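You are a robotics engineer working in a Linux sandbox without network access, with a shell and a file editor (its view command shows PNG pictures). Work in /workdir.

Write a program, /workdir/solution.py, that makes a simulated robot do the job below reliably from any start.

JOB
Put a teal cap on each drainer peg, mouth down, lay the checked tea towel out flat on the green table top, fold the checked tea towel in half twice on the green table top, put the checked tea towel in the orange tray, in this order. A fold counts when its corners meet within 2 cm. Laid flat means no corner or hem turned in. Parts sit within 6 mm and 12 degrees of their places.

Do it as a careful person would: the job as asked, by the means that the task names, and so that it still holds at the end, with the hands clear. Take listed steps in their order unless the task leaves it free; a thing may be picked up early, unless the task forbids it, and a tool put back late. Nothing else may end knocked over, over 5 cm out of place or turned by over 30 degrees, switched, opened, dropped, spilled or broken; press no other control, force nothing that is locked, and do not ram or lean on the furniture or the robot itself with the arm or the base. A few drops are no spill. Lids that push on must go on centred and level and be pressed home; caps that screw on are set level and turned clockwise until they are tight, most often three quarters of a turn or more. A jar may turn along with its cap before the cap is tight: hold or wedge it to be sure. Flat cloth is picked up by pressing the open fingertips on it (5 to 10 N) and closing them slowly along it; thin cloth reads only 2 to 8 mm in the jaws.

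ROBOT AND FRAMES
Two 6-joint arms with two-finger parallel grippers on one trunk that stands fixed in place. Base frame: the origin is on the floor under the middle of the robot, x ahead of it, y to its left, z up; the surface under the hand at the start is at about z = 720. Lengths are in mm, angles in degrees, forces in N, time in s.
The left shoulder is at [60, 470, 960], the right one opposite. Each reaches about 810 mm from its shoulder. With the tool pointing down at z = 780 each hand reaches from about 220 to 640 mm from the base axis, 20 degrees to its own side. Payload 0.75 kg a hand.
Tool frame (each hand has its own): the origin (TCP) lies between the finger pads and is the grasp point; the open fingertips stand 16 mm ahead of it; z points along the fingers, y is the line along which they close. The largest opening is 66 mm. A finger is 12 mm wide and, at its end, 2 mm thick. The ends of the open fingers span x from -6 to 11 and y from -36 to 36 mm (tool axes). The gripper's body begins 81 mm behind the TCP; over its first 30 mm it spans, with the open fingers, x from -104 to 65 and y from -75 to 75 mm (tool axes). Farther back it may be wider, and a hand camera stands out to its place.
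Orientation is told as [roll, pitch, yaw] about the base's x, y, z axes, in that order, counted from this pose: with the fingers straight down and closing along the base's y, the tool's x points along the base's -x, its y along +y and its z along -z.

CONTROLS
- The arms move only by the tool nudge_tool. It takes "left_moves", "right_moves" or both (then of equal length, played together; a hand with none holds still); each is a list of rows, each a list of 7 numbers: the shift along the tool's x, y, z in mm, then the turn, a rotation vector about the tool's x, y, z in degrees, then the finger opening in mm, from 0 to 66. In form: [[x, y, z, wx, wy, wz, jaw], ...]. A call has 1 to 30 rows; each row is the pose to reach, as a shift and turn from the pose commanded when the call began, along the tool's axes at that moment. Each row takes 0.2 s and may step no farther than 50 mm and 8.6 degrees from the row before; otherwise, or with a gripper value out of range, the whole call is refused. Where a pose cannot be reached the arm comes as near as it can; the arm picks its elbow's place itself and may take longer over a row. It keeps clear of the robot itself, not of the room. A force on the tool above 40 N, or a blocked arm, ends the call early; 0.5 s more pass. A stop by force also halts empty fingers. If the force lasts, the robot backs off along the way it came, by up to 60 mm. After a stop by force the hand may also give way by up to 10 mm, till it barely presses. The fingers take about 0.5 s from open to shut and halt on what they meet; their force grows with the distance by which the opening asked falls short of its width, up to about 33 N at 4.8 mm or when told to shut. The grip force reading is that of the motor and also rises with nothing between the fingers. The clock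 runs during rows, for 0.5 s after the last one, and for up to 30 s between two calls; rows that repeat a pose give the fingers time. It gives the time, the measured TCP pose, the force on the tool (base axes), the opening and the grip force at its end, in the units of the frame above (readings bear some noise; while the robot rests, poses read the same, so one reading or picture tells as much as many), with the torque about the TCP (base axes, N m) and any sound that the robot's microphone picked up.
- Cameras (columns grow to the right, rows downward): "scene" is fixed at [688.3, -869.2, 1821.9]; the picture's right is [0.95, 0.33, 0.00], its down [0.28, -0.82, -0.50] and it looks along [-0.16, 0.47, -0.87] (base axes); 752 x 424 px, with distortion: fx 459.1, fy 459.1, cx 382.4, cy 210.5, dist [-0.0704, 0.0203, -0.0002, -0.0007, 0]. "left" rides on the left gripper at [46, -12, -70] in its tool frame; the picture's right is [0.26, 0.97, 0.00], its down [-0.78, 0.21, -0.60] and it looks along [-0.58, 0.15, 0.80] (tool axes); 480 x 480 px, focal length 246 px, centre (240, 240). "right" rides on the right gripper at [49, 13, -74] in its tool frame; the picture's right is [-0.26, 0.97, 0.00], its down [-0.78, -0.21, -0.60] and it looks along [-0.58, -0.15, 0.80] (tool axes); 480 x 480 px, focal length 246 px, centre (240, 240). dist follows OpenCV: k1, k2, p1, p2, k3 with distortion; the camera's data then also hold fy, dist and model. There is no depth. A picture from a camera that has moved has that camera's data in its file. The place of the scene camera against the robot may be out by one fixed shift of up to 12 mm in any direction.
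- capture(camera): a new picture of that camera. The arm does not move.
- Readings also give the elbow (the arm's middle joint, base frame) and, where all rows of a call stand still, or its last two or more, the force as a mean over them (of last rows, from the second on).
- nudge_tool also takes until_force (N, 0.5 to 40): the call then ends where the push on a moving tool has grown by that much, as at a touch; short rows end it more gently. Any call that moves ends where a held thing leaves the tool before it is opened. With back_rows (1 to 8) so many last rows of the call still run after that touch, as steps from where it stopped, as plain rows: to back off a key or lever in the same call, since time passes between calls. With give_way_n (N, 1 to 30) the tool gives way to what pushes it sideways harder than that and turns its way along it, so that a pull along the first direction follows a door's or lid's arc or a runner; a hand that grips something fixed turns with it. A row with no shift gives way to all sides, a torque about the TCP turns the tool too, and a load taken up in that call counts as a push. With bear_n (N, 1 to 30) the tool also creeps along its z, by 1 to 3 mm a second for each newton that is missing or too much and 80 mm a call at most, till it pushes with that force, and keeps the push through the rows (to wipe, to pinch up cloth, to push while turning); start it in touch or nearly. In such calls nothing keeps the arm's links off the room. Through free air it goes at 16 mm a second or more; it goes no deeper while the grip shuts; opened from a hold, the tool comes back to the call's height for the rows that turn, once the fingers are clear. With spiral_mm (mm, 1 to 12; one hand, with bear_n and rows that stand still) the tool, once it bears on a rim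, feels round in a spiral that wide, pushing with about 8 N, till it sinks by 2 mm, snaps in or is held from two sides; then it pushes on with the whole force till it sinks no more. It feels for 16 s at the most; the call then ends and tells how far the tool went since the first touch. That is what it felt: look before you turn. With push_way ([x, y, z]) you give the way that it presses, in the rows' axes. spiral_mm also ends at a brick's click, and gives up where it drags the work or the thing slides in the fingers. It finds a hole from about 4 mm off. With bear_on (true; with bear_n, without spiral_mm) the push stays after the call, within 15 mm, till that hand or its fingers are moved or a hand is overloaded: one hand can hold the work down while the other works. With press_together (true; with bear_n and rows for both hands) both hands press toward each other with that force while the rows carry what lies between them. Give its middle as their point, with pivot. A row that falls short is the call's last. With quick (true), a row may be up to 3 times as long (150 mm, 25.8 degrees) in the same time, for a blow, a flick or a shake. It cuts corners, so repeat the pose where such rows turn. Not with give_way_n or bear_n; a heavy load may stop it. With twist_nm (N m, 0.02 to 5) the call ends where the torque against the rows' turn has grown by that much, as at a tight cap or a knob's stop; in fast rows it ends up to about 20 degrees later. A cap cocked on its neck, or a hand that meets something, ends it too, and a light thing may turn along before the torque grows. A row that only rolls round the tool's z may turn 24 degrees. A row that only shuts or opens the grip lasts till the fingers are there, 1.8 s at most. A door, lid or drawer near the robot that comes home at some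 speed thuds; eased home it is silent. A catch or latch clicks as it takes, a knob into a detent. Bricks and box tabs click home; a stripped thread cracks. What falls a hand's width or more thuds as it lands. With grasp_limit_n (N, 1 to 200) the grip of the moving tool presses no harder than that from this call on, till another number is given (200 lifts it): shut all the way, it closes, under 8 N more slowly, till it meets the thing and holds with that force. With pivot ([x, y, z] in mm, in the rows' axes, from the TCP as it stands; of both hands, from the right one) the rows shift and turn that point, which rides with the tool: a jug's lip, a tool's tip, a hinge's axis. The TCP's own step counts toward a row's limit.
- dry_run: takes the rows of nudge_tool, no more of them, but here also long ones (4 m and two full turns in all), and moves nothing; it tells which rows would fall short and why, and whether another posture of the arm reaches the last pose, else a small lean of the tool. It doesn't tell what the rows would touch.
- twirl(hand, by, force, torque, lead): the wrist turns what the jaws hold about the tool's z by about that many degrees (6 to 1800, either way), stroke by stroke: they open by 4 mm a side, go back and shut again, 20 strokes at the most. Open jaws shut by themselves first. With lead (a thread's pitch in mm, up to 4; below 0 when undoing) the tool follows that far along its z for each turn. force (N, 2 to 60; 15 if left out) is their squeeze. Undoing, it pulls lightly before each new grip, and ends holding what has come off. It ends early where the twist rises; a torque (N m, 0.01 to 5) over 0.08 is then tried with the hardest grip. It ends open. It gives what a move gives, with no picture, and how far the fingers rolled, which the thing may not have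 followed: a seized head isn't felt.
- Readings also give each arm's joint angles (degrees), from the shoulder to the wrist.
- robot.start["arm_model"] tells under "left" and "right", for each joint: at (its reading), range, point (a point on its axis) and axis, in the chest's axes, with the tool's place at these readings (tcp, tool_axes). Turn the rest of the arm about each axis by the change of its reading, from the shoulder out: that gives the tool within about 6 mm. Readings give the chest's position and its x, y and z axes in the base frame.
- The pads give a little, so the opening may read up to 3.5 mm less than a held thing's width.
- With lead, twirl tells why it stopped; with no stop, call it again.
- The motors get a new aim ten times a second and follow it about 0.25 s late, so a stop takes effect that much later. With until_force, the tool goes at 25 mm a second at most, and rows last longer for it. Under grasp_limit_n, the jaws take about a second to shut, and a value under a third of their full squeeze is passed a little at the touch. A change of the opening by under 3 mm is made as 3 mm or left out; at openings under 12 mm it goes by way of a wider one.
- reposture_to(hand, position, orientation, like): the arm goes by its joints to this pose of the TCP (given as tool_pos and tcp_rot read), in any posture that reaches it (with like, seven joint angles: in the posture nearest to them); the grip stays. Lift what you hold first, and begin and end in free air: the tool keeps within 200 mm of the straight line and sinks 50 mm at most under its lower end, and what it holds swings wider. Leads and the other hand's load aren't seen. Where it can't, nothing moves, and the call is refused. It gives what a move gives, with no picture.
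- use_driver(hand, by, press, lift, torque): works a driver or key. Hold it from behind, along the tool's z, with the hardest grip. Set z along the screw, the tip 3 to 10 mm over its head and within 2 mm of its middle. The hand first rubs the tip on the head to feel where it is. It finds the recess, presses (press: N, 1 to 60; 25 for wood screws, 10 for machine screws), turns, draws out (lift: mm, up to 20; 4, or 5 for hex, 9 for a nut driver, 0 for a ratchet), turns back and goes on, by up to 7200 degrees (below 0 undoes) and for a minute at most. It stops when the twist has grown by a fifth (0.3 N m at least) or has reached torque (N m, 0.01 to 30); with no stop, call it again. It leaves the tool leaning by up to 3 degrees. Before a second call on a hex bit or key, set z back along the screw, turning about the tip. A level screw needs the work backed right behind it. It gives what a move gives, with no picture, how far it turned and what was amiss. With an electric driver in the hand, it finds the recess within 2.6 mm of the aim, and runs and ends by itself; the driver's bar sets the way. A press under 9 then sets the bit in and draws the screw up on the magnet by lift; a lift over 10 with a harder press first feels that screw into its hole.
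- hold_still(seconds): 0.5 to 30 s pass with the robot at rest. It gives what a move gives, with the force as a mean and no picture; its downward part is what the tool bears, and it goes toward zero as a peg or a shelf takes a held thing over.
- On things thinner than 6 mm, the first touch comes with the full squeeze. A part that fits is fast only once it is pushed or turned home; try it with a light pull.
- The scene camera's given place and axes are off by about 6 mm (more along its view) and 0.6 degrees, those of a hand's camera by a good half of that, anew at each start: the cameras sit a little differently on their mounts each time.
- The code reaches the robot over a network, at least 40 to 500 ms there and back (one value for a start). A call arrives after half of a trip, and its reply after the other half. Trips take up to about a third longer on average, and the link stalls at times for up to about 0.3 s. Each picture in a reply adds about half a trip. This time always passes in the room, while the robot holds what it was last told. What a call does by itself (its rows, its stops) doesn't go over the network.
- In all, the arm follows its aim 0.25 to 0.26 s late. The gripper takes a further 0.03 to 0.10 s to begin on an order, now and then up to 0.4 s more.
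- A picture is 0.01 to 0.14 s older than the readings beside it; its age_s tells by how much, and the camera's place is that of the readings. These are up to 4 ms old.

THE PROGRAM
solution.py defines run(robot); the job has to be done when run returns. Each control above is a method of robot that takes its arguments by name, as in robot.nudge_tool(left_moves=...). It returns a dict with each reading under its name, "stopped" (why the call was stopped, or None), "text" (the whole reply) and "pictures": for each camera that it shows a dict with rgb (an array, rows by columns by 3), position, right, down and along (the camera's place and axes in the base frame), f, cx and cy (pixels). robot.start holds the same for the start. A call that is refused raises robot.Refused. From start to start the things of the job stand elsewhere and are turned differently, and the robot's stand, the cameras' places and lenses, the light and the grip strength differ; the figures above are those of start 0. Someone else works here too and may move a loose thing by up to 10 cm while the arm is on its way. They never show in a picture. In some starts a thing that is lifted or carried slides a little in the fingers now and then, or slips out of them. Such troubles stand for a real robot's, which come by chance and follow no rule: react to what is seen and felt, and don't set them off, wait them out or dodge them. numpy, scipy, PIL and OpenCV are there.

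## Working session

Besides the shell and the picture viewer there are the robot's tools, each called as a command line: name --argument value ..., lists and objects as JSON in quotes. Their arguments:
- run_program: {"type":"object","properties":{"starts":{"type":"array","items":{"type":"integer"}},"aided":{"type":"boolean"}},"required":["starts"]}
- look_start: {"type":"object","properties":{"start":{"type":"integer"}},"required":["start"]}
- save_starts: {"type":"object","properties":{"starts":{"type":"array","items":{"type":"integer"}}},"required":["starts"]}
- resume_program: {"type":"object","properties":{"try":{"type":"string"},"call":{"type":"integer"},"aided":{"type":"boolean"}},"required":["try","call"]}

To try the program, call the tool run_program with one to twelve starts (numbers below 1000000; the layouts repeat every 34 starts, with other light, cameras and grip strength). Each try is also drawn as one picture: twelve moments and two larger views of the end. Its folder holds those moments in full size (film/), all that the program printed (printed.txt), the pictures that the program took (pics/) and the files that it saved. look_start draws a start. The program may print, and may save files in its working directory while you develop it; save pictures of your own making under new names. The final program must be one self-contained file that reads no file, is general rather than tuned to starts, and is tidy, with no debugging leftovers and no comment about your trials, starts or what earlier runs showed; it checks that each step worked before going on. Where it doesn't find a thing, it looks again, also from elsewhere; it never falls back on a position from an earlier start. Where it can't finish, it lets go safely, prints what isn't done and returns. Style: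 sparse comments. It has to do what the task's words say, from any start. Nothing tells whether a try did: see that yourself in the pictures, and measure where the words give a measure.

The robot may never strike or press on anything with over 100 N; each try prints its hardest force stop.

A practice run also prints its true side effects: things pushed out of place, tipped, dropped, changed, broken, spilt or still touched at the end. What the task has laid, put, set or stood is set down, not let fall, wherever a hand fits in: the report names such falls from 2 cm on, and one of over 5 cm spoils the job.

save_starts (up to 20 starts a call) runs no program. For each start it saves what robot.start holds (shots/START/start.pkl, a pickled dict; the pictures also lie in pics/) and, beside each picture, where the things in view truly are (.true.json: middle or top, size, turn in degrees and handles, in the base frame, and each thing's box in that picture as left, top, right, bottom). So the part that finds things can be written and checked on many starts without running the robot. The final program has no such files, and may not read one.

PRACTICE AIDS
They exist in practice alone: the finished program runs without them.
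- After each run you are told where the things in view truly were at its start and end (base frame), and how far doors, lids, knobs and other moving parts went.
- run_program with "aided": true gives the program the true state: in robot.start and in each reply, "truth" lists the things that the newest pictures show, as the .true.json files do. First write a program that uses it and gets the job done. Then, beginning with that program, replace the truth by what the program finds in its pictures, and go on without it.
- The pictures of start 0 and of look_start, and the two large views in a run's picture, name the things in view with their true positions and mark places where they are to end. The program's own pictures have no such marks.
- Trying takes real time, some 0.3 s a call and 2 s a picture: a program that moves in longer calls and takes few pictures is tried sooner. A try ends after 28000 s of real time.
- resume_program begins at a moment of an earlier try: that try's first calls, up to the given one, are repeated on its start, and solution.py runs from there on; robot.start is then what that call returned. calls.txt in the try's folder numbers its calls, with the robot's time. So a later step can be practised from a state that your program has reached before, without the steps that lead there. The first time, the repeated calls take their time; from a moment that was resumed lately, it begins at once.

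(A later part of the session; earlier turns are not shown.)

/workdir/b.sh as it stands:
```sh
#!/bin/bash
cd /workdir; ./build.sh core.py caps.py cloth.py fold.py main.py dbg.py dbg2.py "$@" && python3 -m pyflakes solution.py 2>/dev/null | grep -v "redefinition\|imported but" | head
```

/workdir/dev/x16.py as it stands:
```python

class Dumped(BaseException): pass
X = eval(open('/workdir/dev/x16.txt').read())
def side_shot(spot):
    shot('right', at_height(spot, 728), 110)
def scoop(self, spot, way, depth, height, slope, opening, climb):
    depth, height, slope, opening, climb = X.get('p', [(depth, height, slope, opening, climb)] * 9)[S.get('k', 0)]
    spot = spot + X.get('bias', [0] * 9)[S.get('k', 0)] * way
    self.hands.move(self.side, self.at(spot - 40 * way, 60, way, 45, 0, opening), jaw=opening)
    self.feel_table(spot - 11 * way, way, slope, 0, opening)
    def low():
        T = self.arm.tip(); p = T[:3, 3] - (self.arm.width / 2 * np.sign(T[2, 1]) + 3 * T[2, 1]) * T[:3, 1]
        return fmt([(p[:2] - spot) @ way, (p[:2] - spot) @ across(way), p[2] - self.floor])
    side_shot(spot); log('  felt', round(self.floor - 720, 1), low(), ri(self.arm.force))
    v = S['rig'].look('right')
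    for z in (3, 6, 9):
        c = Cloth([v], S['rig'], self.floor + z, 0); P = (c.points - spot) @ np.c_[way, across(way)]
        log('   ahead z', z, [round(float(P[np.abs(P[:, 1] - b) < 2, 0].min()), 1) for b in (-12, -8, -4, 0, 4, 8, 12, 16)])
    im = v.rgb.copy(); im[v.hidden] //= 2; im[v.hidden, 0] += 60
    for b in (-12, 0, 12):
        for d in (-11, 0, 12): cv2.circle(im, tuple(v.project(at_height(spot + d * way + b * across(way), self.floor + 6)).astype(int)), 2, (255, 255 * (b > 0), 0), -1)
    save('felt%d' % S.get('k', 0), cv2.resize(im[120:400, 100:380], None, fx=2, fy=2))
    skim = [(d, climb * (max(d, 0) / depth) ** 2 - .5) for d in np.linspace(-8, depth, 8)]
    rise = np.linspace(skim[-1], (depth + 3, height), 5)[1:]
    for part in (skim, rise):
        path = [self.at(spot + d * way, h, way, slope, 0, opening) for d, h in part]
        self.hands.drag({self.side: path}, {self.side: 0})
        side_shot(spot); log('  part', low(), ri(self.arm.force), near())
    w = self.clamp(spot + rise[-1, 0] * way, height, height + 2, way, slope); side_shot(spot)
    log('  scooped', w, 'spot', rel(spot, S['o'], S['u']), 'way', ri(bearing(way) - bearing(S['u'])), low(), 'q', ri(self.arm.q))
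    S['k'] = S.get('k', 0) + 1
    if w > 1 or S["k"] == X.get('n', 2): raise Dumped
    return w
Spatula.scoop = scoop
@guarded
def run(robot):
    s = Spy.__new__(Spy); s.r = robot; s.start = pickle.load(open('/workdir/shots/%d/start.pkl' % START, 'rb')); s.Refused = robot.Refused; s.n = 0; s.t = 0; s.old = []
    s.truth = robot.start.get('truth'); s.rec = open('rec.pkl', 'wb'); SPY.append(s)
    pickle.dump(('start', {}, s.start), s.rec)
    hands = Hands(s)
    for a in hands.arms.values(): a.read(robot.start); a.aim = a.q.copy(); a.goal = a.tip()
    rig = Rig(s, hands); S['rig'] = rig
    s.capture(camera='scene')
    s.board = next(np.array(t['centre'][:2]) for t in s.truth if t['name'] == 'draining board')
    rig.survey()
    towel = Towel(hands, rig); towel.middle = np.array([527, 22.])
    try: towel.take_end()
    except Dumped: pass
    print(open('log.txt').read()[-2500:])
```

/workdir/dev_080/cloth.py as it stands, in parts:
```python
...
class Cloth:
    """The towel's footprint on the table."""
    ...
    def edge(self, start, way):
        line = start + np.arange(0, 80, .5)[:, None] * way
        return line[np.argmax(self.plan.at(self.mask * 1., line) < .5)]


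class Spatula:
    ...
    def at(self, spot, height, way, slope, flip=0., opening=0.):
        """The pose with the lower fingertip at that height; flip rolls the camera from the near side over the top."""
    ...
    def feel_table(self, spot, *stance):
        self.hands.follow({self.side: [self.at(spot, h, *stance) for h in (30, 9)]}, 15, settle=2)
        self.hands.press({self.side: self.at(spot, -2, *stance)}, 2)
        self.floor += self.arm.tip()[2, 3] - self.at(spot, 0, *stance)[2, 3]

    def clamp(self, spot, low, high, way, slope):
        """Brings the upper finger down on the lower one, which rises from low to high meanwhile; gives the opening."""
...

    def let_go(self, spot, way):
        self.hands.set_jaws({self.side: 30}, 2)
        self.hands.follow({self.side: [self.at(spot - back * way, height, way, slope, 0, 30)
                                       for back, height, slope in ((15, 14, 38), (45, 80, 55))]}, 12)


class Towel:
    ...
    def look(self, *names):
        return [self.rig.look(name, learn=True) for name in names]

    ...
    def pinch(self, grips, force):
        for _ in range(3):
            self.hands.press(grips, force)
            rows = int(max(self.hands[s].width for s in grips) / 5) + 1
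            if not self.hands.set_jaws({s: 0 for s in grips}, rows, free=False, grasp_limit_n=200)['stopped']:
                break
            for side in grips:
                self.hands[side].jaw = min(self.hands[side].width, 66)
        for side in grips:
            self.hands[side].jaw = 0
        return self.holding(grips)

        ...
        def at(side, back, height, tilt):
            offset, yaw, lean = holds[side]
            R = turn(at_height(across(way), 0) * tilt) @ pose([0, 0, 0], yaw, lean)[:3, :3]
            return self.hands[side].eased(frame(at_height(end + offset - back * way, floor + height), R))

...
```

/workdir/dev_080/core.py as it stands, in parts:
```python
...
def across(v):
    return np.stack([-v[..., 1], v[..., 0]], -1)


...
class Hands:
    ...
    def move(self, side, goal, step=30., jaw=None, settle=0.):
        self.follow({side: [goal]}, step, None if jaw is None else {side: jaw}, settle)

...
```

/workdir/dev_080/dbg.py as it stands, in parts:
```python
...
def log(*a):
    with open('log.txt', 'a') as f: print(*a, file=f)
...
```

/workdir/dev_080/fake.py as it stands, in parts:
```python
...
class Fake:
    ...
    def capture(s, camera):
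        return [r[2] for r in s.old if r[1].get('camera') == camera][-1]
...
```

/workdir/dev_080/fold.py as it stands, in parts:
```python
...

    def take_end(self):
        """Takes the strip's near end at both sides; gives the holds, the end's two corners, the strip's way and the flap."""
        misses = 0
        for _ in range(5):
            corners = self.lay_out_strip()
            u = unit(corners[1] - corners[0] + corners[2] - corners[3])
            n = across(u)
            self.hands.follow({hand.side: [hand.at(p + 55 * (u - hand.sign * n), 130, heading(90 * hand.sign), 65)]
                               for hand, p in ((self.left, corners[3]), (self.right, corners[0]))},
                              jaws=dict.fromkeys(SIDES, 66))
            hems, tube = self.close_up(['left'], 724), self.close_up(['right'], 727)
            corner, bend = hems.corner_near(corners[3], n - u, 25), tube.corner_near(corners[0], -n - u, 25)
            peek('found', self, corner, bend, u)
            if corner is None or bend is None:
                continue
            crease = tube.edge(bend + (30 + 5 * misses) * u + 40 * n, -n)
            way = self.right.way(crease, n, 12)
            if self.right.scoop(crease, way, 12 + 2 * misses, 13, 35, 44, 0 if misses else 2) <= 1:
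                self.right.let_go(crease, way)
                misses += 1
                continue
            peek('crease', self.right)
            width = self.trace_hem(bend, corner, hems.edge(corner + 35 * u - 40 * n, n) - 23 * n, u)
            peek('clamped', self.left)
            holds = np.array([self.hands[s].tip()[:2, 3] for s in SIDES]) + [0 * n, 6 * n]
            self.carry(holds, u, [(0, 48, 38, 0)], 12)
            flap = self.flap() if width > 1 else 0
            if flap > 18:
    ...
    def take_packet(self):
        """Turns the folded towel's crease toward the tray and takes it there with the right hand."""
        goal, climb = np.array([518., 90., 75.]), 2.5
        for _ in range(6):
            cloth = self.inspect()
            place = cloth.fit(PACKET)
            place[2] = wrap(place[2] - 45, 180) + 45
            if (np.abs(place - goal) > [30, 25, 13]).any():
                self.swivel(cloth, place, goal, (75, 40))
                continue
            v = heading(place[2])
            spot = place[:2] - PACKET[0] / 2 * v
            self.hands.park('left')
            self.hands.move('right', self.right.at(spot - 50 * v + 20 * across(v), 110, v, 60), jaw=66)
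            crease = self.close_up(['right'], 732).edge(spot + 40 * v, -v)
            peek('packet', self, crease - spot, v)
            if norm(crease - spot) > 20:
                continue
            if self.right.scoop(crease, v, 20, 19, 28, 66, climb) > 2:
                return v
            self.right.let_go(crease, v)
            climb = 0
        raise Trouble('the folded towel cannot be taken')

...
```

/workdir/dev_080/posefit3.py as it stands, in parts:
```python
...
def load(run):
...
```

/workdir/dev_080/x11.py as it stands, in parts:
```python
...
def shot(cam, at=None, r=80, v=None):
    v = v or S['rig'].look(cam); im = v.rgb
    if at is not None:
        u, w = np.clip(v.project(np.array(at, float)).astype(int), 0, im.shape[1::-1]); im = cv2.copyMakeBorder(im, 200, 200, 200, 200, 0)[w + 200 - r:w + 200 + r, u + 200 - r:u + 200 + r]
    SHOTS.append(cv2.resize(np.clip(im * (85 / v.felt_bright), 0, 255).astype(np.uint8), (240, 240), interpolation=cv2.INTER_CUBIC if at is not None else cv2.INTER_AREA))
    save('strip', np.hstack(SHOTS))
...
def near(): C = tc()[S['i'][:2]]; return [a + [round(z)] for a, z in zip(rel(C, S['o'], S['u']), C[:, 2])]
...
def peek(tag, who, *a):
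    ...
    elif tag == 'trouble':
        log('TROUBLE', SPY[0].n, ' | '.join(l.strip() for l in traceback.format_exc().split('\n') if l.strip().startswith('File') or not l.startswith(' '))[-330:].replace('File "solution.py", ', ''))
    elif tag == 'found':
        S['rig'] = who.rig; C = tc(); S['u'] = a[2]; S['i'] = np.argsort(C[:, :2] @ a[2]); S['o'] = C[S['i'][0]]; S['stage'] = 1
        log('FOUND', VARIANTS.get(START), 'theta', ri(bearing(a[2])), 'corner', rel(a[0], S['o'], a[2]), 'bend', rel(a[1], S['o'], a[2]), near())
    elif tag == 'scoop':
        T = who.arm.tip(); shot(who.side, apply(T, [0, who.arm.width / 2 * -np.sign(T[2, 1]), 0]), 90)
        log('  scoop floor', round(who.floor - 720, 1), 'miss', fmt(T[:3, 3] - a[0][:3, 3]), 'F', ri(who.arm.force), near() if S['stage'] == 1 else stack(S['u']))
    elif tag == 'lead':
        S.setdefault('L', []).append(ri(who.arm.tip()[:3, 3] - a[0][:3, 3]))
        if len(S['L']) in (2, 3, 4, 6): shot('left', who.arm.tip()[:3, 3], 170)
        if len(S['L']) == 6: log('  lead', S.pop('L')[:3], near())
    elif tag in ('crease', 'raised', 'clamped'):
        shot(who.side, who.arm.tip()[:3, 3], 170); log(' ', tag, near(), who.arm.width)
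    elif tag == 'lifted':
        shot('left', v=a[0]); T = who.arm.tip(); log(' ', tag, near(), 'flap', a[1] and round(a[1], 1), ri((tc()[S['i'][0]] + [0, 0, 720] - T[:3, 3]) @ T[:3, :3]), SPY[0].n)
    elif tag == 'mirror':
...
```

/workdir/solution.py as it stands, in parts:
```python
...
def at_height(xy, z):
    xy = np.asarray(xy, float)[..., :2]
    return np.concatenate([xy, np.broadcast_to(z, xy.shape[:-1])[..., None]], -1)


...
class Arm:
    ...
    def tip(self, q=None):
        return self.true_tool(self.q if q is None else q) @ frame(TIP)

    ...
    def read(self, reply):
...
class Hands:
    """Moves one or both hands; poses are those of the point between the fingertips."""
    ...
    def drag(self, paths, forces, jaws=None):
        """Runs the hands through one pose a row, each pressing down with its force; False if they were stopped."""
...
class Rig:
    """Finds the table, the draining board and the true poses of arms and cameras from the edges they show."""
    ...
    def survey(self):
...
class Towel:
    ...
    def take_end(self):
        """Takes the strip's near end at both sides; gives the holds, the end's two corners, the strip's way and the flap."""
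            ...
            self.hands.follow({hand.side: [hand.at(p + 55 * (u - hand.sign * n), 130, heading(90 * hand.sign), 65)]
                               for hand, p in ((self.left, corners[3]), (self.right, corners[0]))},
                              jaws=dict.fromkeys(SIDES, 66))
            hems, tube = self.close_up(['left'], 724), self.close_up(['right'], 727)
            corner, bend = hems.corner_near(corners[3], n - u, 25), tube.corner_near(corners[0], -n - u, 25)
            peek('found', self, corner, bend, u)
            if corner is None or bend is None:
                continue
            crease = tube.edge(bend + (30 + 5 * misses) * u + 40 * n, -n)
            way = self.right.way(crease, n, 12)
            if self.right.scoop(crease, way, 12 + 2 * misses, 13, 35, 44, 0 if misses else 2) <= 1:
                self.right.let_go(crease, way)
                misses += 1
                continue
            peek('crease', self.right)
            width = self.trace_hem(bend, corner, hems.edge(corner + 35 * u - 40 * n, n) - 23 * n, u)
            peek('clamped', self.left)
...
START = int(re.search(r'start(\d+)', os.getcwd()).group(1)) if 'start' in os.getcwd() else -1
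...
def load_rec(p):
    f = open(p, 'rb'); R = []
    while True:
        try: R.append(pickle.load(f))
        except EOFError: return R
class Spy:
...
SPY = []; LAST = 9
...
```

View /workdir/v/a.png

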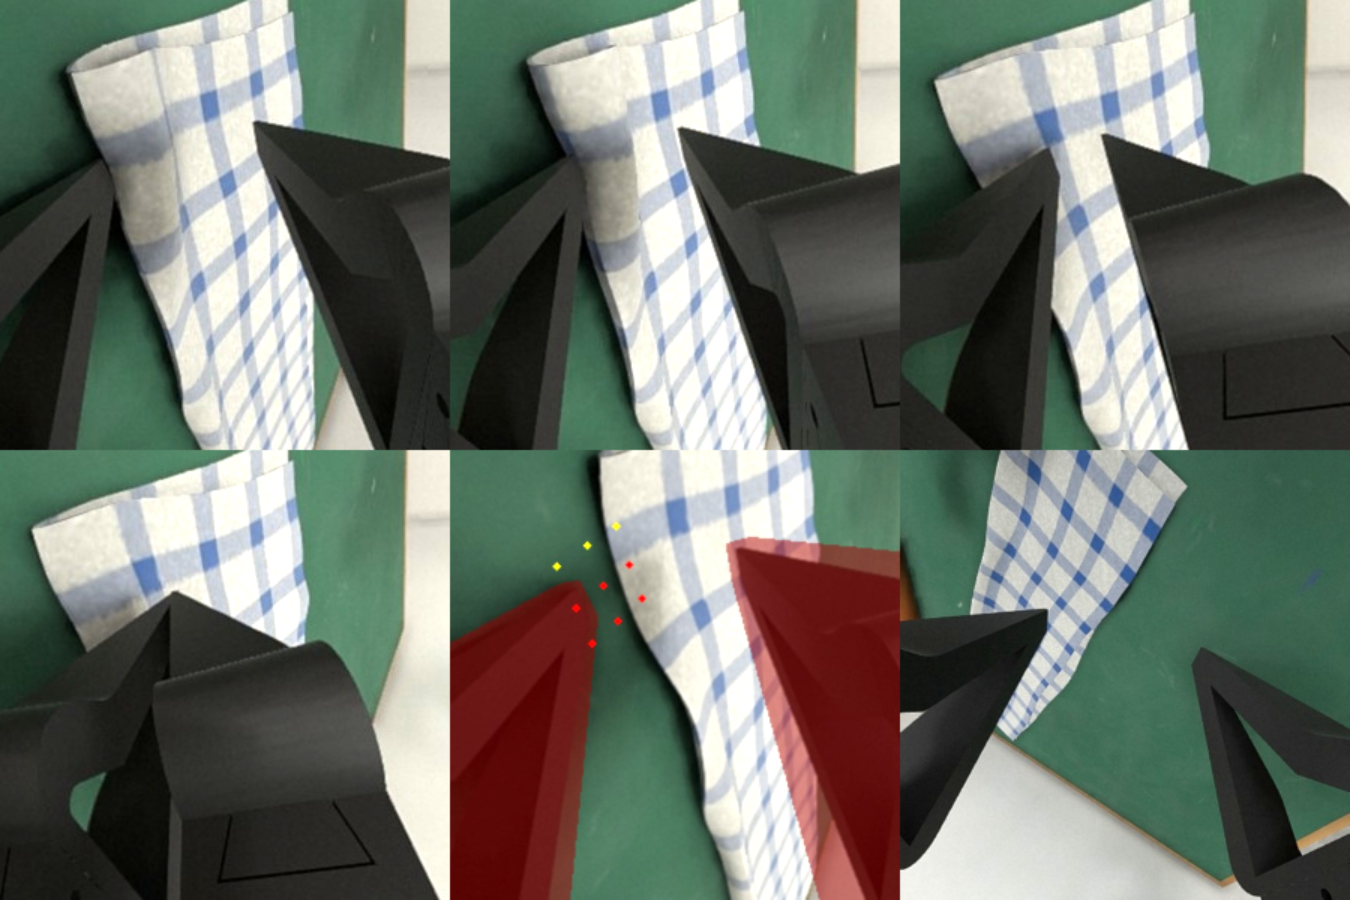

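resume_program --try "080_start321" --call 208 --aided true

```text
start 321: the program ran to its end; ended at 332 s after 8 calls; force stops 0; side effects: none; picture: runs/085_start321/film.png
truly, at the start (base frame, mm): teal bottle cap middle [285.0, -468.0, 734.0], turned -90.0 degrees; teal bottle cap middle [275.0, -409.0, 734.0], turned -40.0 degrees; teal bottle cap middle [285.0, -350.0, 734.0], turned 10.0 degrees; teal bottle cap middle [275.0, -291.0, 734.0], turned 60.0 degrees; teal bottle cap middle [285.0, -232.0, 734.0], turned 110.0 degrees; checked tea towel middle [468.0, 193.0, 721.0], its own corners [[240.0, 15.0, 721.0], [701.0, 50.0, 722.0], [689.0, 366.0, 721.0], [228.0, 331.0, 721.0]], 100% lying open; green table top top [498.0, -150.0, 720.0], turned -90.0 degrees; orange tray top [563.0, -350.0, 724.0], turned 0.0 degrees; cap drainer middle [370.0, -350.0, 746.0], turned 0.0 degrees; draining board middle [328.0, -350.0, 724.0], turned 0.0 degrees; orange tray middle [563.0, -350.0, 735.0], turned 0.0 degrees
truly, at the end (base frame, mm): teal bottle cap middle [368.0, -449.0, 759.0], turned -90.0 degrees; teal bottle cap middle [371.0, -400.0, 759.0], turned -41.0 degrees; teal bottle cap middle [371.0, -350.0, 759.0], turned 11.0 degrees; teal bottle cap middle [368.0, -300.0, 759.0], turned 60.0 degrees; teal bottle cap middle [370.0, -250.0, 759.0], turned 109.0 degrees; checked tea towel middle [519.0, 23.0, 722.0], its own corners [[768.0, 4.0, 721.0], [338.0, 165.0, 723.0], [326.0, 169.0, 721.0], [757.0, 10.0, 721.0]], 53% lying open; green table top top [498.0, -150.0, 720.0], turned -90.0 degrees; orange tray top [563.0, -350.0, 724.0], turned 0.0 degrees; draining board middle [328.0, -350.0, 724.0],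 turned 0.0 degrees; cap drainer middle [370.0, -350.0, 746.0], turned 0.0 degrees; orange tray middle [563.0, -350.0, 735.0], turned 0.0 degrees
---- live from call 21
20 calibrate [0.3, 2.5, 2.1, 2.2, 2.4, 2.2, 2.4, 3.2, 2.4, 2.1, 2.6, 2.0, 2.9]
20 locate_tray [64.9, -203.0, -90.0]
now ([306.1, 1.5, 720.4], 43.2, [56, 44, 112, 154, 35, -76], [-5, -10, 11])
30 ([306.5, 2.8, 721.0], 30.2, [56, 44, 112, 154, 34, -76], [-5, -10, 11])
15 ([307.6, 7.1, 726.8], 15.4, [56, 44, 112, 154, 34, -76], [-5, -10, 11])
0 ([308.8, 11.7, 733.6], 0.0, [56, 44, 112, 154, 34, -76], [-5, -10, 11])
```

resume_program --try "080_start321" --call 209 --aided true

```text
start 321: the program ran to its end; ended at 335 s after 8 calls; force stops 0; side effects: none; picture: runs/086_start321/film.png
truly, at the start (base frame, mm): teal bottle cap middle [285.0, -468.0, 734.0], turned -90.0 degrees; teal bottle cap middle [275.0, -409.0, 734.0], turned -40.0 degrees; teal bottle cap middle [285.0, -350.0, 734.0], turned 10.0 degrees; teal bottle cap middle [275.0, -291.0, 734.0], turned 60.0 degrees; teal bottle cap middle [285.0, -232.0, 734.0], turned 110.0 degrees; checked tea towel middle [468.0, 193.0, 721.0], its own corners [[240.0, 15.0, 721.0], [701.0, 50.0, 722.0], [689.0, 366.0, 721.0], [228.0, 331.0, 721.0]], 100% lying open; green table top top [498.0, -150.0, 720.0], turned -90.0 degrees; orange tray top [563.0, -350.0, 724.0], turned 0.0 degrees; cap drainer middle [370.0, -350.0, 746.0], turned 0.0 degrees; draining board middle [328.0, -350.0, 724.0], turned 0.0 degrees; orange tray middle [563.0, -350.0, 735.0], turned 0.0 degrees
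truly, at the end (base frame, mm): teal bottle cap middle [368.0, -449.0, 759.0], turned -90.0 degrees; teal bottle cap middle [371.0, -400.0, 759.0], turned -41.0 degrees; teal bottle cap middle [371.0, -350.0, 759.0], turned 11.0 degrees; teal bottle cap middle [368.0, -300.0, 759.0], turned 60.0 degrees; teal bottle cap middle [370.0, -250.0, 759.0], turned 109.0 degrees; checked tea towel middle [520.0, 24.0, 722.0], its own corners [[768.0, 4.0, 721.0], [341.0, 170.0, 723.0], [330.0, 174.0, 721.0], [757.0, 10.0, 721.0]], 53% lying open; green table top top [498.0, -150.0, 720.0], turned -90.0 degrees; orange tray top [563.0, -350.0, 724.0], turned 0.0 degrees; draining board middle [328.0, -350.0, 724.0], turned 0.0 degrees; cap drainer middle [370.0, -350.0, 746.0], turned 0.0 degrees
---- live from call 21
20 calibrate [0.3, 2.5, 2.1, 2.2, 2.4, 2.2, 2.4, 3.2, 2.4, 2.1, 2.6, 2.0, 2.9]
20 locate_tray [64.9, -203.0, -90.0]
now ([310.1, 24.1, 723.4], 43.9, [58, 45, 107, 153, 31, -74], [-3, -7, 4])
30 ([309.8, 29.0, 728.8], 30.0, [58, 45, 107, 152, 31, -73], [-3, -7, 4])
15 ([311.2, 33.2, 735.0], 14.9, [58, 45, 107, 152, 31, -73], [-3, -7, 4])
0 ([311.4, 37.2, 741.0], 0.0, [58, 45, 107, 152, 31, -73], [-3, -7, 4])
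```

```bash
cd /workdir; python3 - <<'EOF'
import cv2, numpy as np, pickle
ims=[cv2.imread('runs/%s_start321/a.jpg'%n)[120:340,110:330] for n in ('085','086','084')]
f=open('runs/083_start321/rec.pkl','rb'); R=[]
while True:
    try: R.append(pickle.load(f))
    except EOFError: break
P=[r[2]['pictures']['right']['rgb'][120:340,110:330,::-1] for r in R if r[0]=='capture' and r[1]['camera']=='right'][-4:-1]
o=np.vstack([np.hstack(ims),np.hstack(P)])
cv2.imwrite('v/a.png',cv2.resize(np.clip(o*1.3,0,255).astype(np.uint8),None,fx=2.2,fy=2.2,interpolation=cv2.INTER_CUBIC))
EOF
```

```text
(no output)
```

View /workdir/v/a.png

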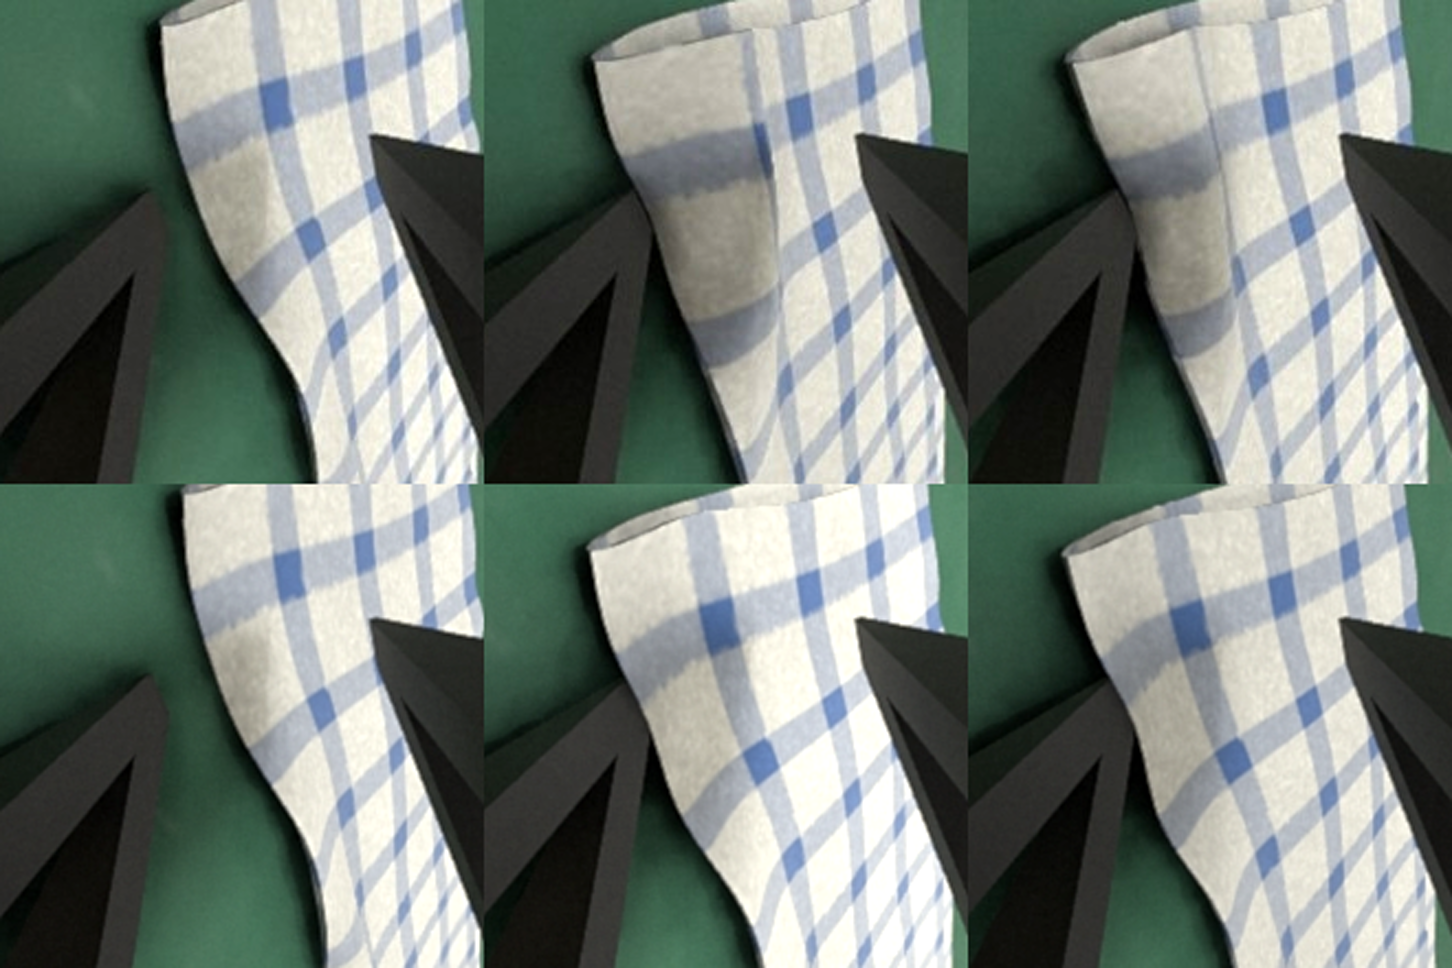

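```bash
cd /workdir; python3 - <<'EOF'
s = open('dev/x16.py').read()
a = s.index("@guarded")
s = s[:a] + '''@guarded
def run(robot):
    st = pickle.load(open('/workdir/shots/%d/start.pkl' % START, 'rb')) if START == 321 else None
    R = load_rec('/workdir/runs/%s/rec.pkl' % {321: '083_start321', 308: '070_start308'}[START])[:21 if st else 20]
    s = Spy.__new__(Spy); s.r = robot; s.start = st or R[0][2]; s.Refused = robot.Refused; s.n = 0; s.t = 0; s.old = R
    s.truth = s.start.get('truth') or robot.start.get('truth'); s.rec = open('rec.pkl', 'wb'); SPY.append(s)
    pickle.dump(('start', {}, s.start), s.rec)
    hands = Hands(s); rig = Rig(s, hands); S['rig'] = rig
    if st: s.capture(camera='scene')
    s.board = next(np.array(t['centre'][:2]) for t in s.truth if t['name'] == 'draining board')
    rig.survey(); s.old = []
    for a in hands.arms.values(): a.read(robot.start); a.aim = a.q.copy(); a.goal = a.tip()
    towel = Towel(hands, rig); towel.middle = np.array([527, 22.])
    try: towel.take_end()
    except Dumped: pass
    print(open('log.txt').read()[-2500:])
'''
s = s.replace("for z in (3, 6, 9):", "for z in (5,):")
s = s.replace("self.hands.drag({self.side: path}, {self.side: 0})", "self.hands.drag({self.side: path}, {self.side: X.get('f', [0] * 9)[S.get('k', 0)] * (part is skim)})")
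s = s.replace("at_height(spot, 728), 110)", "self.arm.tip()[:3, 3] - [0, 0, .4 * self.arm.width], 110)")
open('dev/x16.py', 'w').write(s)
EOF
echo "{'bias': [6, 6, 6, 0], 'n': 4, 'f': [0, 0, 3, 0], 'p': [(12, 13, 35, 44, 2), (12, 13, 35, 44, 0), (12, 13, 35, 44, 0), (12, 13, 35, 44, 2)]}" > dev/x16.txt; ./b.sh x11.py x16.py; sed -i 's/(30 + 5 \* misses) \* u/30 * u/' solution.py
```

```text
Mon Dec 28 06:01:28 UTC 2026
```

resume_program --try "080_start321" --call 198 --aided true

```text
start 321: the program ran to its end; ended at 327 s after 12 calls; force stops 0; side effects: none; picture: runs/087_start321/film.png
truly, at the start (base frame, mm): teal bottle cap middle [285.0, -468.0, 734.0], turned -90.0 degrees; teal bottle cap middle [275.0, -409.0, 734.0], turned -40.0 degrees; teal bottle cap middle [285.0, -350.0, 734.0], turned 10.0 degrees; teal bottle cap middle [275.0, -291.0, 734.0], turned 60.0 degrees; teal bottle cap middle [285.0, -232.0, 734.0], turned 110.0 degrees; checked tea towel middle [468.0, 193.0, 721.0], its own corners [[240.0, 15.0, 721.0], [701.0, 50.0, 722.0], [689.0, 366.0, 721.0], [228.0, 331.0, 721.0]], 100% lying open; green table top top [498.0, -150.0, 720.0], turned -90.0 degrees; orange tray top [563.0, -350.0, 724.0], turned 0.0 degrees; cap drainer middle [370.0, -350.0, 746.0], turned 0.0 degrees; draining board middle [328.0, -350.0, 724.0], turned 0.0 degrees; orange tray middle [563.0, -350.0, 735.0], turned 0.0 degrees
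truly, at the end (base frame, mm): teal bottle cap middle [368.0, -449.0, 759.0], turned -90.0 degrees; teal bottle cap middle [371.0, -400.0, 759.0], turned -41.0 degrees; teal bottle cap middle [371.0, -350.0, 759.0], turned 11.0 degrees; teal bottle cap middle [368.0, -300.0, 759.0], turned 60.0 degrees; teal bottle cap middle [370.0, -250.0, 759.0], turned 109.0 degrees; checked tea towel middle [519.0, 23.0, 722.0], its own corners [[768.0, 4.0, 721.0], [338.0, 165.0, 723.0], [326.0, 169.0, 721.0], [757.0, 10.0, 721.0]], 53% lying open; green table top top [498.0, -150.0, 720.0], turned -90.0 degrees; orange tray top [563.0, -350.0, 724.0], turned 0.0 degrees; draining board middle [328.0, -350.0, 724.0], turned 0.0 degrees; cap drainer middle [370.0, -350.0, 746.0], turned 0.0 degrees; orange tray middle [563.0, -350.0, 735.0], turned 0.0 degrees
```

```bash
cd /workdir; cat runs/087_start321/log.txt
```

```text
---- live from call 21
20 calibrate [0.3, 2.5, 2.1, 2.2, 2.4, 2.2, 2.4, 3.2, 2.4, 2.1, 2.6, 2.0, 2.9]
20 locate_tray [64.9, -203.0, -90.0]
24 inspect strip [547, 87, 2] 159 top 17 gaps [-12, 2] [-13, 0] len 459
FOUND None theta -21 corner [0, 4] bend [4, -154] [[0, 0, 1], [13, 1, 3]]
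s, 13, 35, 44, 0 if misses else 2) <= 1: | File "solution.py", line 1801, in scoop | side_shot(spot); log('  felt', round(self.floor - 720, 1), low(), ri(self.arm.force)) | File "solution.py", line 1792, in side_shot | shot('right', self.arm.tip()[:3, 3] - [0, 0, .4 * self.arm.width], 110) | NameError: name 'self' is not defined
```

```bash
cd /workdir; python3 - <<'EOF'
s = open('dev/x16.py').read()
s = s.replace("shot('right', self.arm.tip()[:3, 3] - [0, 0, .4 * self.arm.width], 110)", "arm = S['rig'].hands['right']; shot('right', arm.tip()[:3, 3] - [0, 0, .4 * arm.width], 110)")
open('dev/x16.py', 'w').write(s)
EOF
./b.sh x11.py x16.py; sed -i 's/(30 + 5 \* misses) \* u/30 * u/' solution.py
```

```text
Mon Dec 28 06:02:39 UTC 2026
```

resume_program --try "080_start321" --call 198 --aided true

```text
start 321: the program ran to its end; ended at 340 s after 22 calls; force stops 0; side effects: tea towel is still touched; picture: runs/088_start321/film.png
truly, at the start (base frame, mm): teal bottle cap middle [285.0, -468.0, 734.0], turned -90.0 degrees; teal bottle cap middle [275.0, -409.0, 734.0], turned -40.0 degrees; teal bottle cap middle [285.0, -350.0, 734.0], turned 10.0 degrees; teal bottle cap middle [275.0, -291.0, 734.0], turned 60.0 degrees; teal bottle cap middle [285.0, -232.0, 734.0], turned 110.0 degrees; checked tea towel middle [468.0, 193.0, 721.0], its own corners [[240.0, 15.0, 721.0], [701.0, 50.0, 722.0], [689.0, 366.0, 721.0], [228.0, 331.0, 721.0]], 100% lying open; green table top top [498.0, -150.0, 720.0], turned -90.0 degrees; orange tray top [563.0, -350.0, 724.0], turned 0.0 degrees; cap drainer middle [370.0, -350.0, 746.0], turned 0.0 degrees; draining board middle [328.0, -350.0, 724.0], turned 0.0 degrees; orange tray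 middle [563.0, -350.0, 735.0], turned 0.0 degrees
truly, at the end (base frame, mm): teal bottle cap middle [368.0, -449.0, 759.0], turned -90.0 degrees; teal bottle cap middle [371.0, -400.0, 759.0], turned -41.0 degrees; teal bottle cap middle [371.0, -350.0, 759.0], turned 11.0 degrees; teal bottle cap middle [368.0, -300.0, 759.0], turned 60.0 degrees; teal bottle cap middle [370.0, -250.0, 759.0], turned 109.0 degrees; checked tea towel middle [520.0, 25.0, 722.0], its own corners [[768.0, 4.0, 721.0], [342.0, 171.0, 723.0], [330.0, 176.0, 721.0], [757.0, 10.0, 721.0]], 52% lying open; green table top top [498.0, -150.0, 720.0], turned -90.0 degrees; orange tray top [563.0, -350.0, 724.0], turned 0.0 degrees; draining board middle [328.0, -350.0, 724.0], turned 0.0 degrees; cap drainer middle [370.0, -350.0, 746.0], turned 0.0 degrees; orange tray middle [563.0, -350.0, 735.0], turned 0.0 degrees
---- live from call 21
20 calibrate [0.3, 2.5, 2.1, 2.2, 2.4, 2.2, 2.4, 3.2, 2.4, 2.1, 2.6, 2.0, 2.9]
20 locate_tray [64.9, -203.0, -90.0]
24 inspect strip [547, 87, 2] 159 top 17 gaps [-12, 2] [-13, 0] len 459
FOUND None theta -21 corner [-1, 4] bend [4, -154] [[0, 0, 1], [13, 1, 3]]
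  felt 1.0 [-9.4, -1.5, -0.0] [-5, -8, 9]
   ahead z 5 [-6.0, -5.8, -5.5, -4.8, -5.6, -5.0, -4.7, -4.0]
  part [13.1, -1.4, 4.3] [-3, -6, 4] [[2, 7, 1], [14, 8, 3]]
  part [14.2, -0.4, 10.0] [0, 0, -6] [[1, 8, 1], [14, 8, 3]]
  scooped 1.9 spot [34, -151] way 96 [16.1, -1.7, 15.6] q [57, 45, 107, 152, 32, -73]
```

```bash
cd /workdir; python3 - <<'EOF'
s = open('dev/cloth.py').read()
old = s[s.index("    def scoop(self"):s.index("    def let_go(self")]
new = '''    def touch_down(self, spot, way, slope, opening):
        """Sets the lower fingertip on the table just before the spot."""
        self.hands.move(self.side, self.at(spot - 40 * way, 60, way, 45, 0, opening), jaw=opening)
        self.feel_table(spot - 11 * way, way, slope, 0, opening)

    def scoop(self, spot, way, slope, depth, height, climb, force=0):
        """Skims the table to get under a crease, raises it till the layers hang along the fingers, and shuts."""
        stance = way, slope, 0, self.arm.jaw
        start = (self.arm.goal - self.at(spot, 0, *stance))[:2, 3] @ way + 3
        skim = [(d, climb * (max(d, 0) / depth) ** 2 - .5) for d in np.linspace(start, depth, 8)]
        rise = np.linspace(skim[-1], (depth + 3, height), 5)[1:]
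        for part, push in ((skim, force), (rise, 0)):
            path = [self.at(spot + d * way, h, *stance) for d, h in part]
            self.hands.drag({self.side: path}, {self.side: push})
            peek('scoop', self, path[-1])
        return self.clamp(spot + rise[-1, 0] * way, height, height + 2, way, slope)

'''
s = s.replace(old, new); open('dev/cloth.py', 'w').write(s)
s = open('dev/fold.py').read()
s = s.replace('''    def take_end(self):''', '''    def take_crease(self, spot, n, misses):
        """Takes the strip's crease with the right hand, sighting it anew from the table; each miss changes the scoop."""
        way = self.right.way(spot, n, 12)
        self.right.touch_down(spot, way, 35, 44)
        points = Cloth([self.rig.look('right')], self.rig, self.right.floor + 5, 0).points - spot
        ahead = (points[np.abs(points @ across(way)) < 6] @ way).min(initial=99)
        peek('ahead', self.right, ahead)
        depth, climb, force = ((12, 2, 0), (9, 0, 2), (13, 0, 3))[misses % 3]
        if abs(ahead) < 16 and self.right.scoop(spot + ahead * way, way, 35, depth, 13, climb, force) > 1:
            return True
        self.right.let_go(spot, way)
        return False

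    def take_end(self):''')
old = s[s.index("            crease = tube.edge(bend"):s.index("                misses += 1")]
s = s.replace(old, '''            if not self.take_crease(tube.edge(bend + (30 + 4 * (misses % 2)) * u + 40 * n, -n), n, misses):
''')
s = s.replace('''            if self.right.scoop(crease, v, 20, 19, 28, 66, climb) > 2:''', '''            self.right.touch_down(crease, v, 28, 66)
            if self.right.scoop(crease, v, 28, 20, 19, climb) > 2:''')
open('dev/fold.py', 'w').write(s)
s = open('dev/x11.py').read()
s = s.replace("    elif tag == 'lead':", "    elif tag == 'ahead':\n        log('  ahead', round(a[0], 1))\n    elif tag == 'lead':")
open('dev/x11.py', 'w').write(s)
s = open('dev/x16.py').read()
a = s.index("@guarded")
open('dev/x18.py', 'w').write('''
class Dumped(BaseException): pass
X = eval(open('/workdir/dev/x16.txt').read())
old_take = Towel.take_crease
def take(self, spot, n, misses):
    k = S.get('k', 0); S['k'] = k + 1
    bias, along, m = X[k]
    r = old_take(self, spot + bias * n + (along - 4 * (misses % 2)) * S['u'], n, m)
    shot('right', self.right.arm.tip()[:3, 3], 110); log('  ==', X[k], r, self.right.arm.width, near())
    if k + 1 == len(X): raise Dumped
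    if r: self.right.let_go(spot, self.right.way(spot, n, 12))
    return False
Towel.take_crease = take
''' + s[a:].replace("    try: towel.take_end()\n    except Dumped: pass\n", "    for _ in range(3):\n        try: towel.take_end()\n        except Dumped: break\n        except Trouble as e: log(e)\n").replace("[-2500:]", "[-4500:]").replace("print(open('log.txt').read()", "print(''.join(l for l in open('log.txt') if 'inspect' not in l and 'FOUND' not in l)"))
EOF
echo "[(6, 0, 0), (6, 4, 1), (0, 0, 2), (-5, 0, 0), (0, 4, 1), (0, 0, 0)]" > dev/x16.txt; ./b.sh x11.py x18.py; grep -n "def sort_colours" -A22 dev/core.py
```

```text
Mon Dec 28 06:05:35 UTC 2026
422:    def sort_colours(self):
423-        r, g, b = np.moveaxis(np.log(self.smooth + 4), -1, 0)
424-        self.verdant, self.cool = 2 * g - r - b, b - r
425-        self.bright = self.smooth.max(2)
426-        felt = (self.verdant > .5) & (np.abs(self.cool - .15) < .4) & (self.bright > 30)
427-        self.felt_bright = 80.
428-        if felt.sum() > 4000:
429-            self.cool = self.cool - np.median(self.cool[felt]) + .17
430-            self.felt_bright = np.median(self.bright[felt])
431-        self.green = (self.verdant > .4) & (np.abs(self.cool - .13) < .33) & (self.bright > 15)
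432-        self.teal = (self.verdant > .55) & (self.cool > .5) & (self.bright > 25)
433-        self.orange = (self.cool < -1.) & (self.verdant < .5) & (self.bright > 40)
434-        self.wood = (self.cool < -.3) & (self.cool > -1.05) & (np.abs(self.verdant - .2) < .25) & (self.bright > 40)
435-        self.pale = (self.cool > -.45) & (np.abs(self.verdant) < .27) & (self.bright > .5 * self.felt_bright)
436-        self.blue = (self.cool > .22) & (self.verdant < .25) & (self.bright > .6 * self.felt_bright)
437-
438-    def project(self, points, T=None, f=None):
439-        T = self.T if T is None else T
440-        local = (np.asarray(points, float) - T[:3, 3]) @ T[:3, :3]
441-        flat = local[..., :2] / np.maximum(local[..., 2:], 1.)
442-        if self.dist.any():
443-            k1, k2, p1, p2, k3 = self.dist
444-            x, y = flat[..., 0], flat[..., 1]
```

resume_program --try "080_start321" --call 198 --aided true

```text
start 321: the program ran to its end; ended at 502 s after 128 calls; force stops 1, the hardest at 40 N; side effects: tea towel is still touched; picture: runs/089_start321/film.png
truly, at the start (base frame, mm): teal bottle cap middle [285.0, -468.0, 734.0], turned -90.0 degrees; teal bottle cap middle [275.0, -409.0, 734.0], turned -40.0 degrees; teal bottle cap middle [285.0, -350.0, 734.0], turned 10.0 degrees; teal bottle cap middle [275.0, -291.0, 734.0], turned 60.0 degrees; teal bottle cap middle [285.0, -232.0, 734.0], turned 110.0 degrees; checked tea towel middle [468.0, 193.0, 721.0], its own corners [[240.0, 15.0, 721.0], [701.0, 50.0, 722.0], [689.0, 366.0, 721.0], [228.0, 331.0, 721.0]], 100% lying open; green table top top [498.0, -150.0, 720.0], turned -90.0 degrees; orange tray top [563.0, -350.0, 724.0], turned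 0.0 degrees; cap drainer middle [370.0, -350.0, 746.0], turned 0.0 degrees; draining board middle [328.0, -350.0, 724.0], turned 0.0 degrees; orange tray middle [563.0, -350.0, 735.0], turned 0.0 degrees
truly, at the end (base frame, mm): teal bottle cap middle [368.0, -449.0, 759.0], turned -90.0 degrees; teal bottle cap middle [371.0, -400.0, 759.0], turned -41.0 degrees; teal bottle cap middle [371.0, -350.0, 759.0], turned 11.0 degrees; teal bottle cap middle [368.0, -300.0, 759.0], turned 60.0 degrees; teal bottle cap middle [370.0, -250.0, 759.0], turned 109.0 degrees; checked tea towel middle [519.0, 23.0, 722.0], its own corners [[768.0, 4.0, 721.0], [337.0, 166.0, 723.0], [325.0, 170.0, 721.0], [757.0, 10.0, 721.0]], 53% lying open; green table top top [498.0, -150.0, 720.0], turned -90.0 degrees; orange tray top [563.0, -350.0, 724.0], turned 0.0 degrees; draining board middle [328.0, -350.0, 724.0], turned 0.0 degrees; cap drainer middle [370.0, -350.0, 746.0], turned 0.0 degrees; orange tray middle [563.0, -350.0, 735.0], turned 0.0 degrees
---- live from call 21
20 calibrate [0.3, 2.5, 2.1, 2.2, 2.4, 2.2, 2.4, 3.2, 2.4, 2.1, 2.6, 2.0, 2.9]
20 locate_tray [64.9, -203.0, -90.0]
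  ahead -5.1
  scoop floor 1.0 miss [-2.7, 2.6, 0.8] F [-4, -6, 4] [[0, 0, 1], [13, 1, 3]]
  scoop floor 1.0 miss [-3.3, 0.3, -4.5] F [1, 0, -6] [[0, 0, 1], [13, 1, 3]]
  == (6, 0, 0) True 1.9 [[-1, 0, 1], [12, 0, 3]]
  ahead -3.7
  scoop floor 0.9 miss [3.4, -3.3, 0.6] F [-7, -14, 12] [[0, 0, 1], [13, 1, 3]]
  scoop floor 0.9 miss [-1.3, -0.9, -6.3] F [-1, 0, -7] [[0, 0, 1], [13, 1, 3]]
  == (6, 4, 1) True 1.9 [[0, 0, 1], [13, 1, 3]]
  ahead 1.2
   !! 78 nudge_tool ['stops so far: 1, the hardest at 40 N', 'stopped in row 5 (right hand): the force on the tool passed its limit at 40 N (the readings are from after the stop); the commanded pose is now the me']
  scoop floor 1.1 miss [-4.4, -18.8, 0.3] F [2, 3, -1] [[0, 0, 1], [13, 0, 3]]
  scoop floor 1.1 miss [-2.1, -2.7, -6.7] F [0, -1, -7] [[0, 2, 1], [13, 3, 3]]
  == (0, 0, 2) True 2.2 [[0, 2, 1], [13, 3, 3]]
  ahead 8.1
  scoop floor 0.9 miss [1.1, 1.3, 1.4] F [-4, -6, 5] [[0, 0, 1], [13, 1, 3]]
  scoop floor 0.9 miss [-1.1, -0.8, -5.7] F [4, 5, -7] [[0, 0, 1], [13, 1, 3]]
  == (-5, 0, 0) True 2.4 [[-1, -1, 1], [12, -1, 3]]
  ahead 2.8
  scoop floor 1.0 miss [4.3, -4.2, 0.6] F [-8, -16, 14] [[0, 0, 1], [13, 1, 3]]
  scoop floor 1.0 miss [-2.2, -0.7, -5.3] F [-1, -1, -6] [[0, 0, 1], [13, 1, 3]]
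  == (0, 4, 1) True 1.9 [[0, 0, 1], [13, 1, 3]]
the end of the folded towel cannot be taken
  ahead 2.2
  scoop floor 1.1 miss [-0.5, 1.4, 0.5] F [-3, -6, 5] [[0, 0, 1], [13, 1, 3]]
  scoop floor 1.1 miss [-2.1, -1.6, -6.6] F [4, 5, -7] [[0, 0, 1], [13, 1, 3]]
  == (0, 0, 0) True 1.9 [[0, 0, 1], [13, 1, 3]]
```

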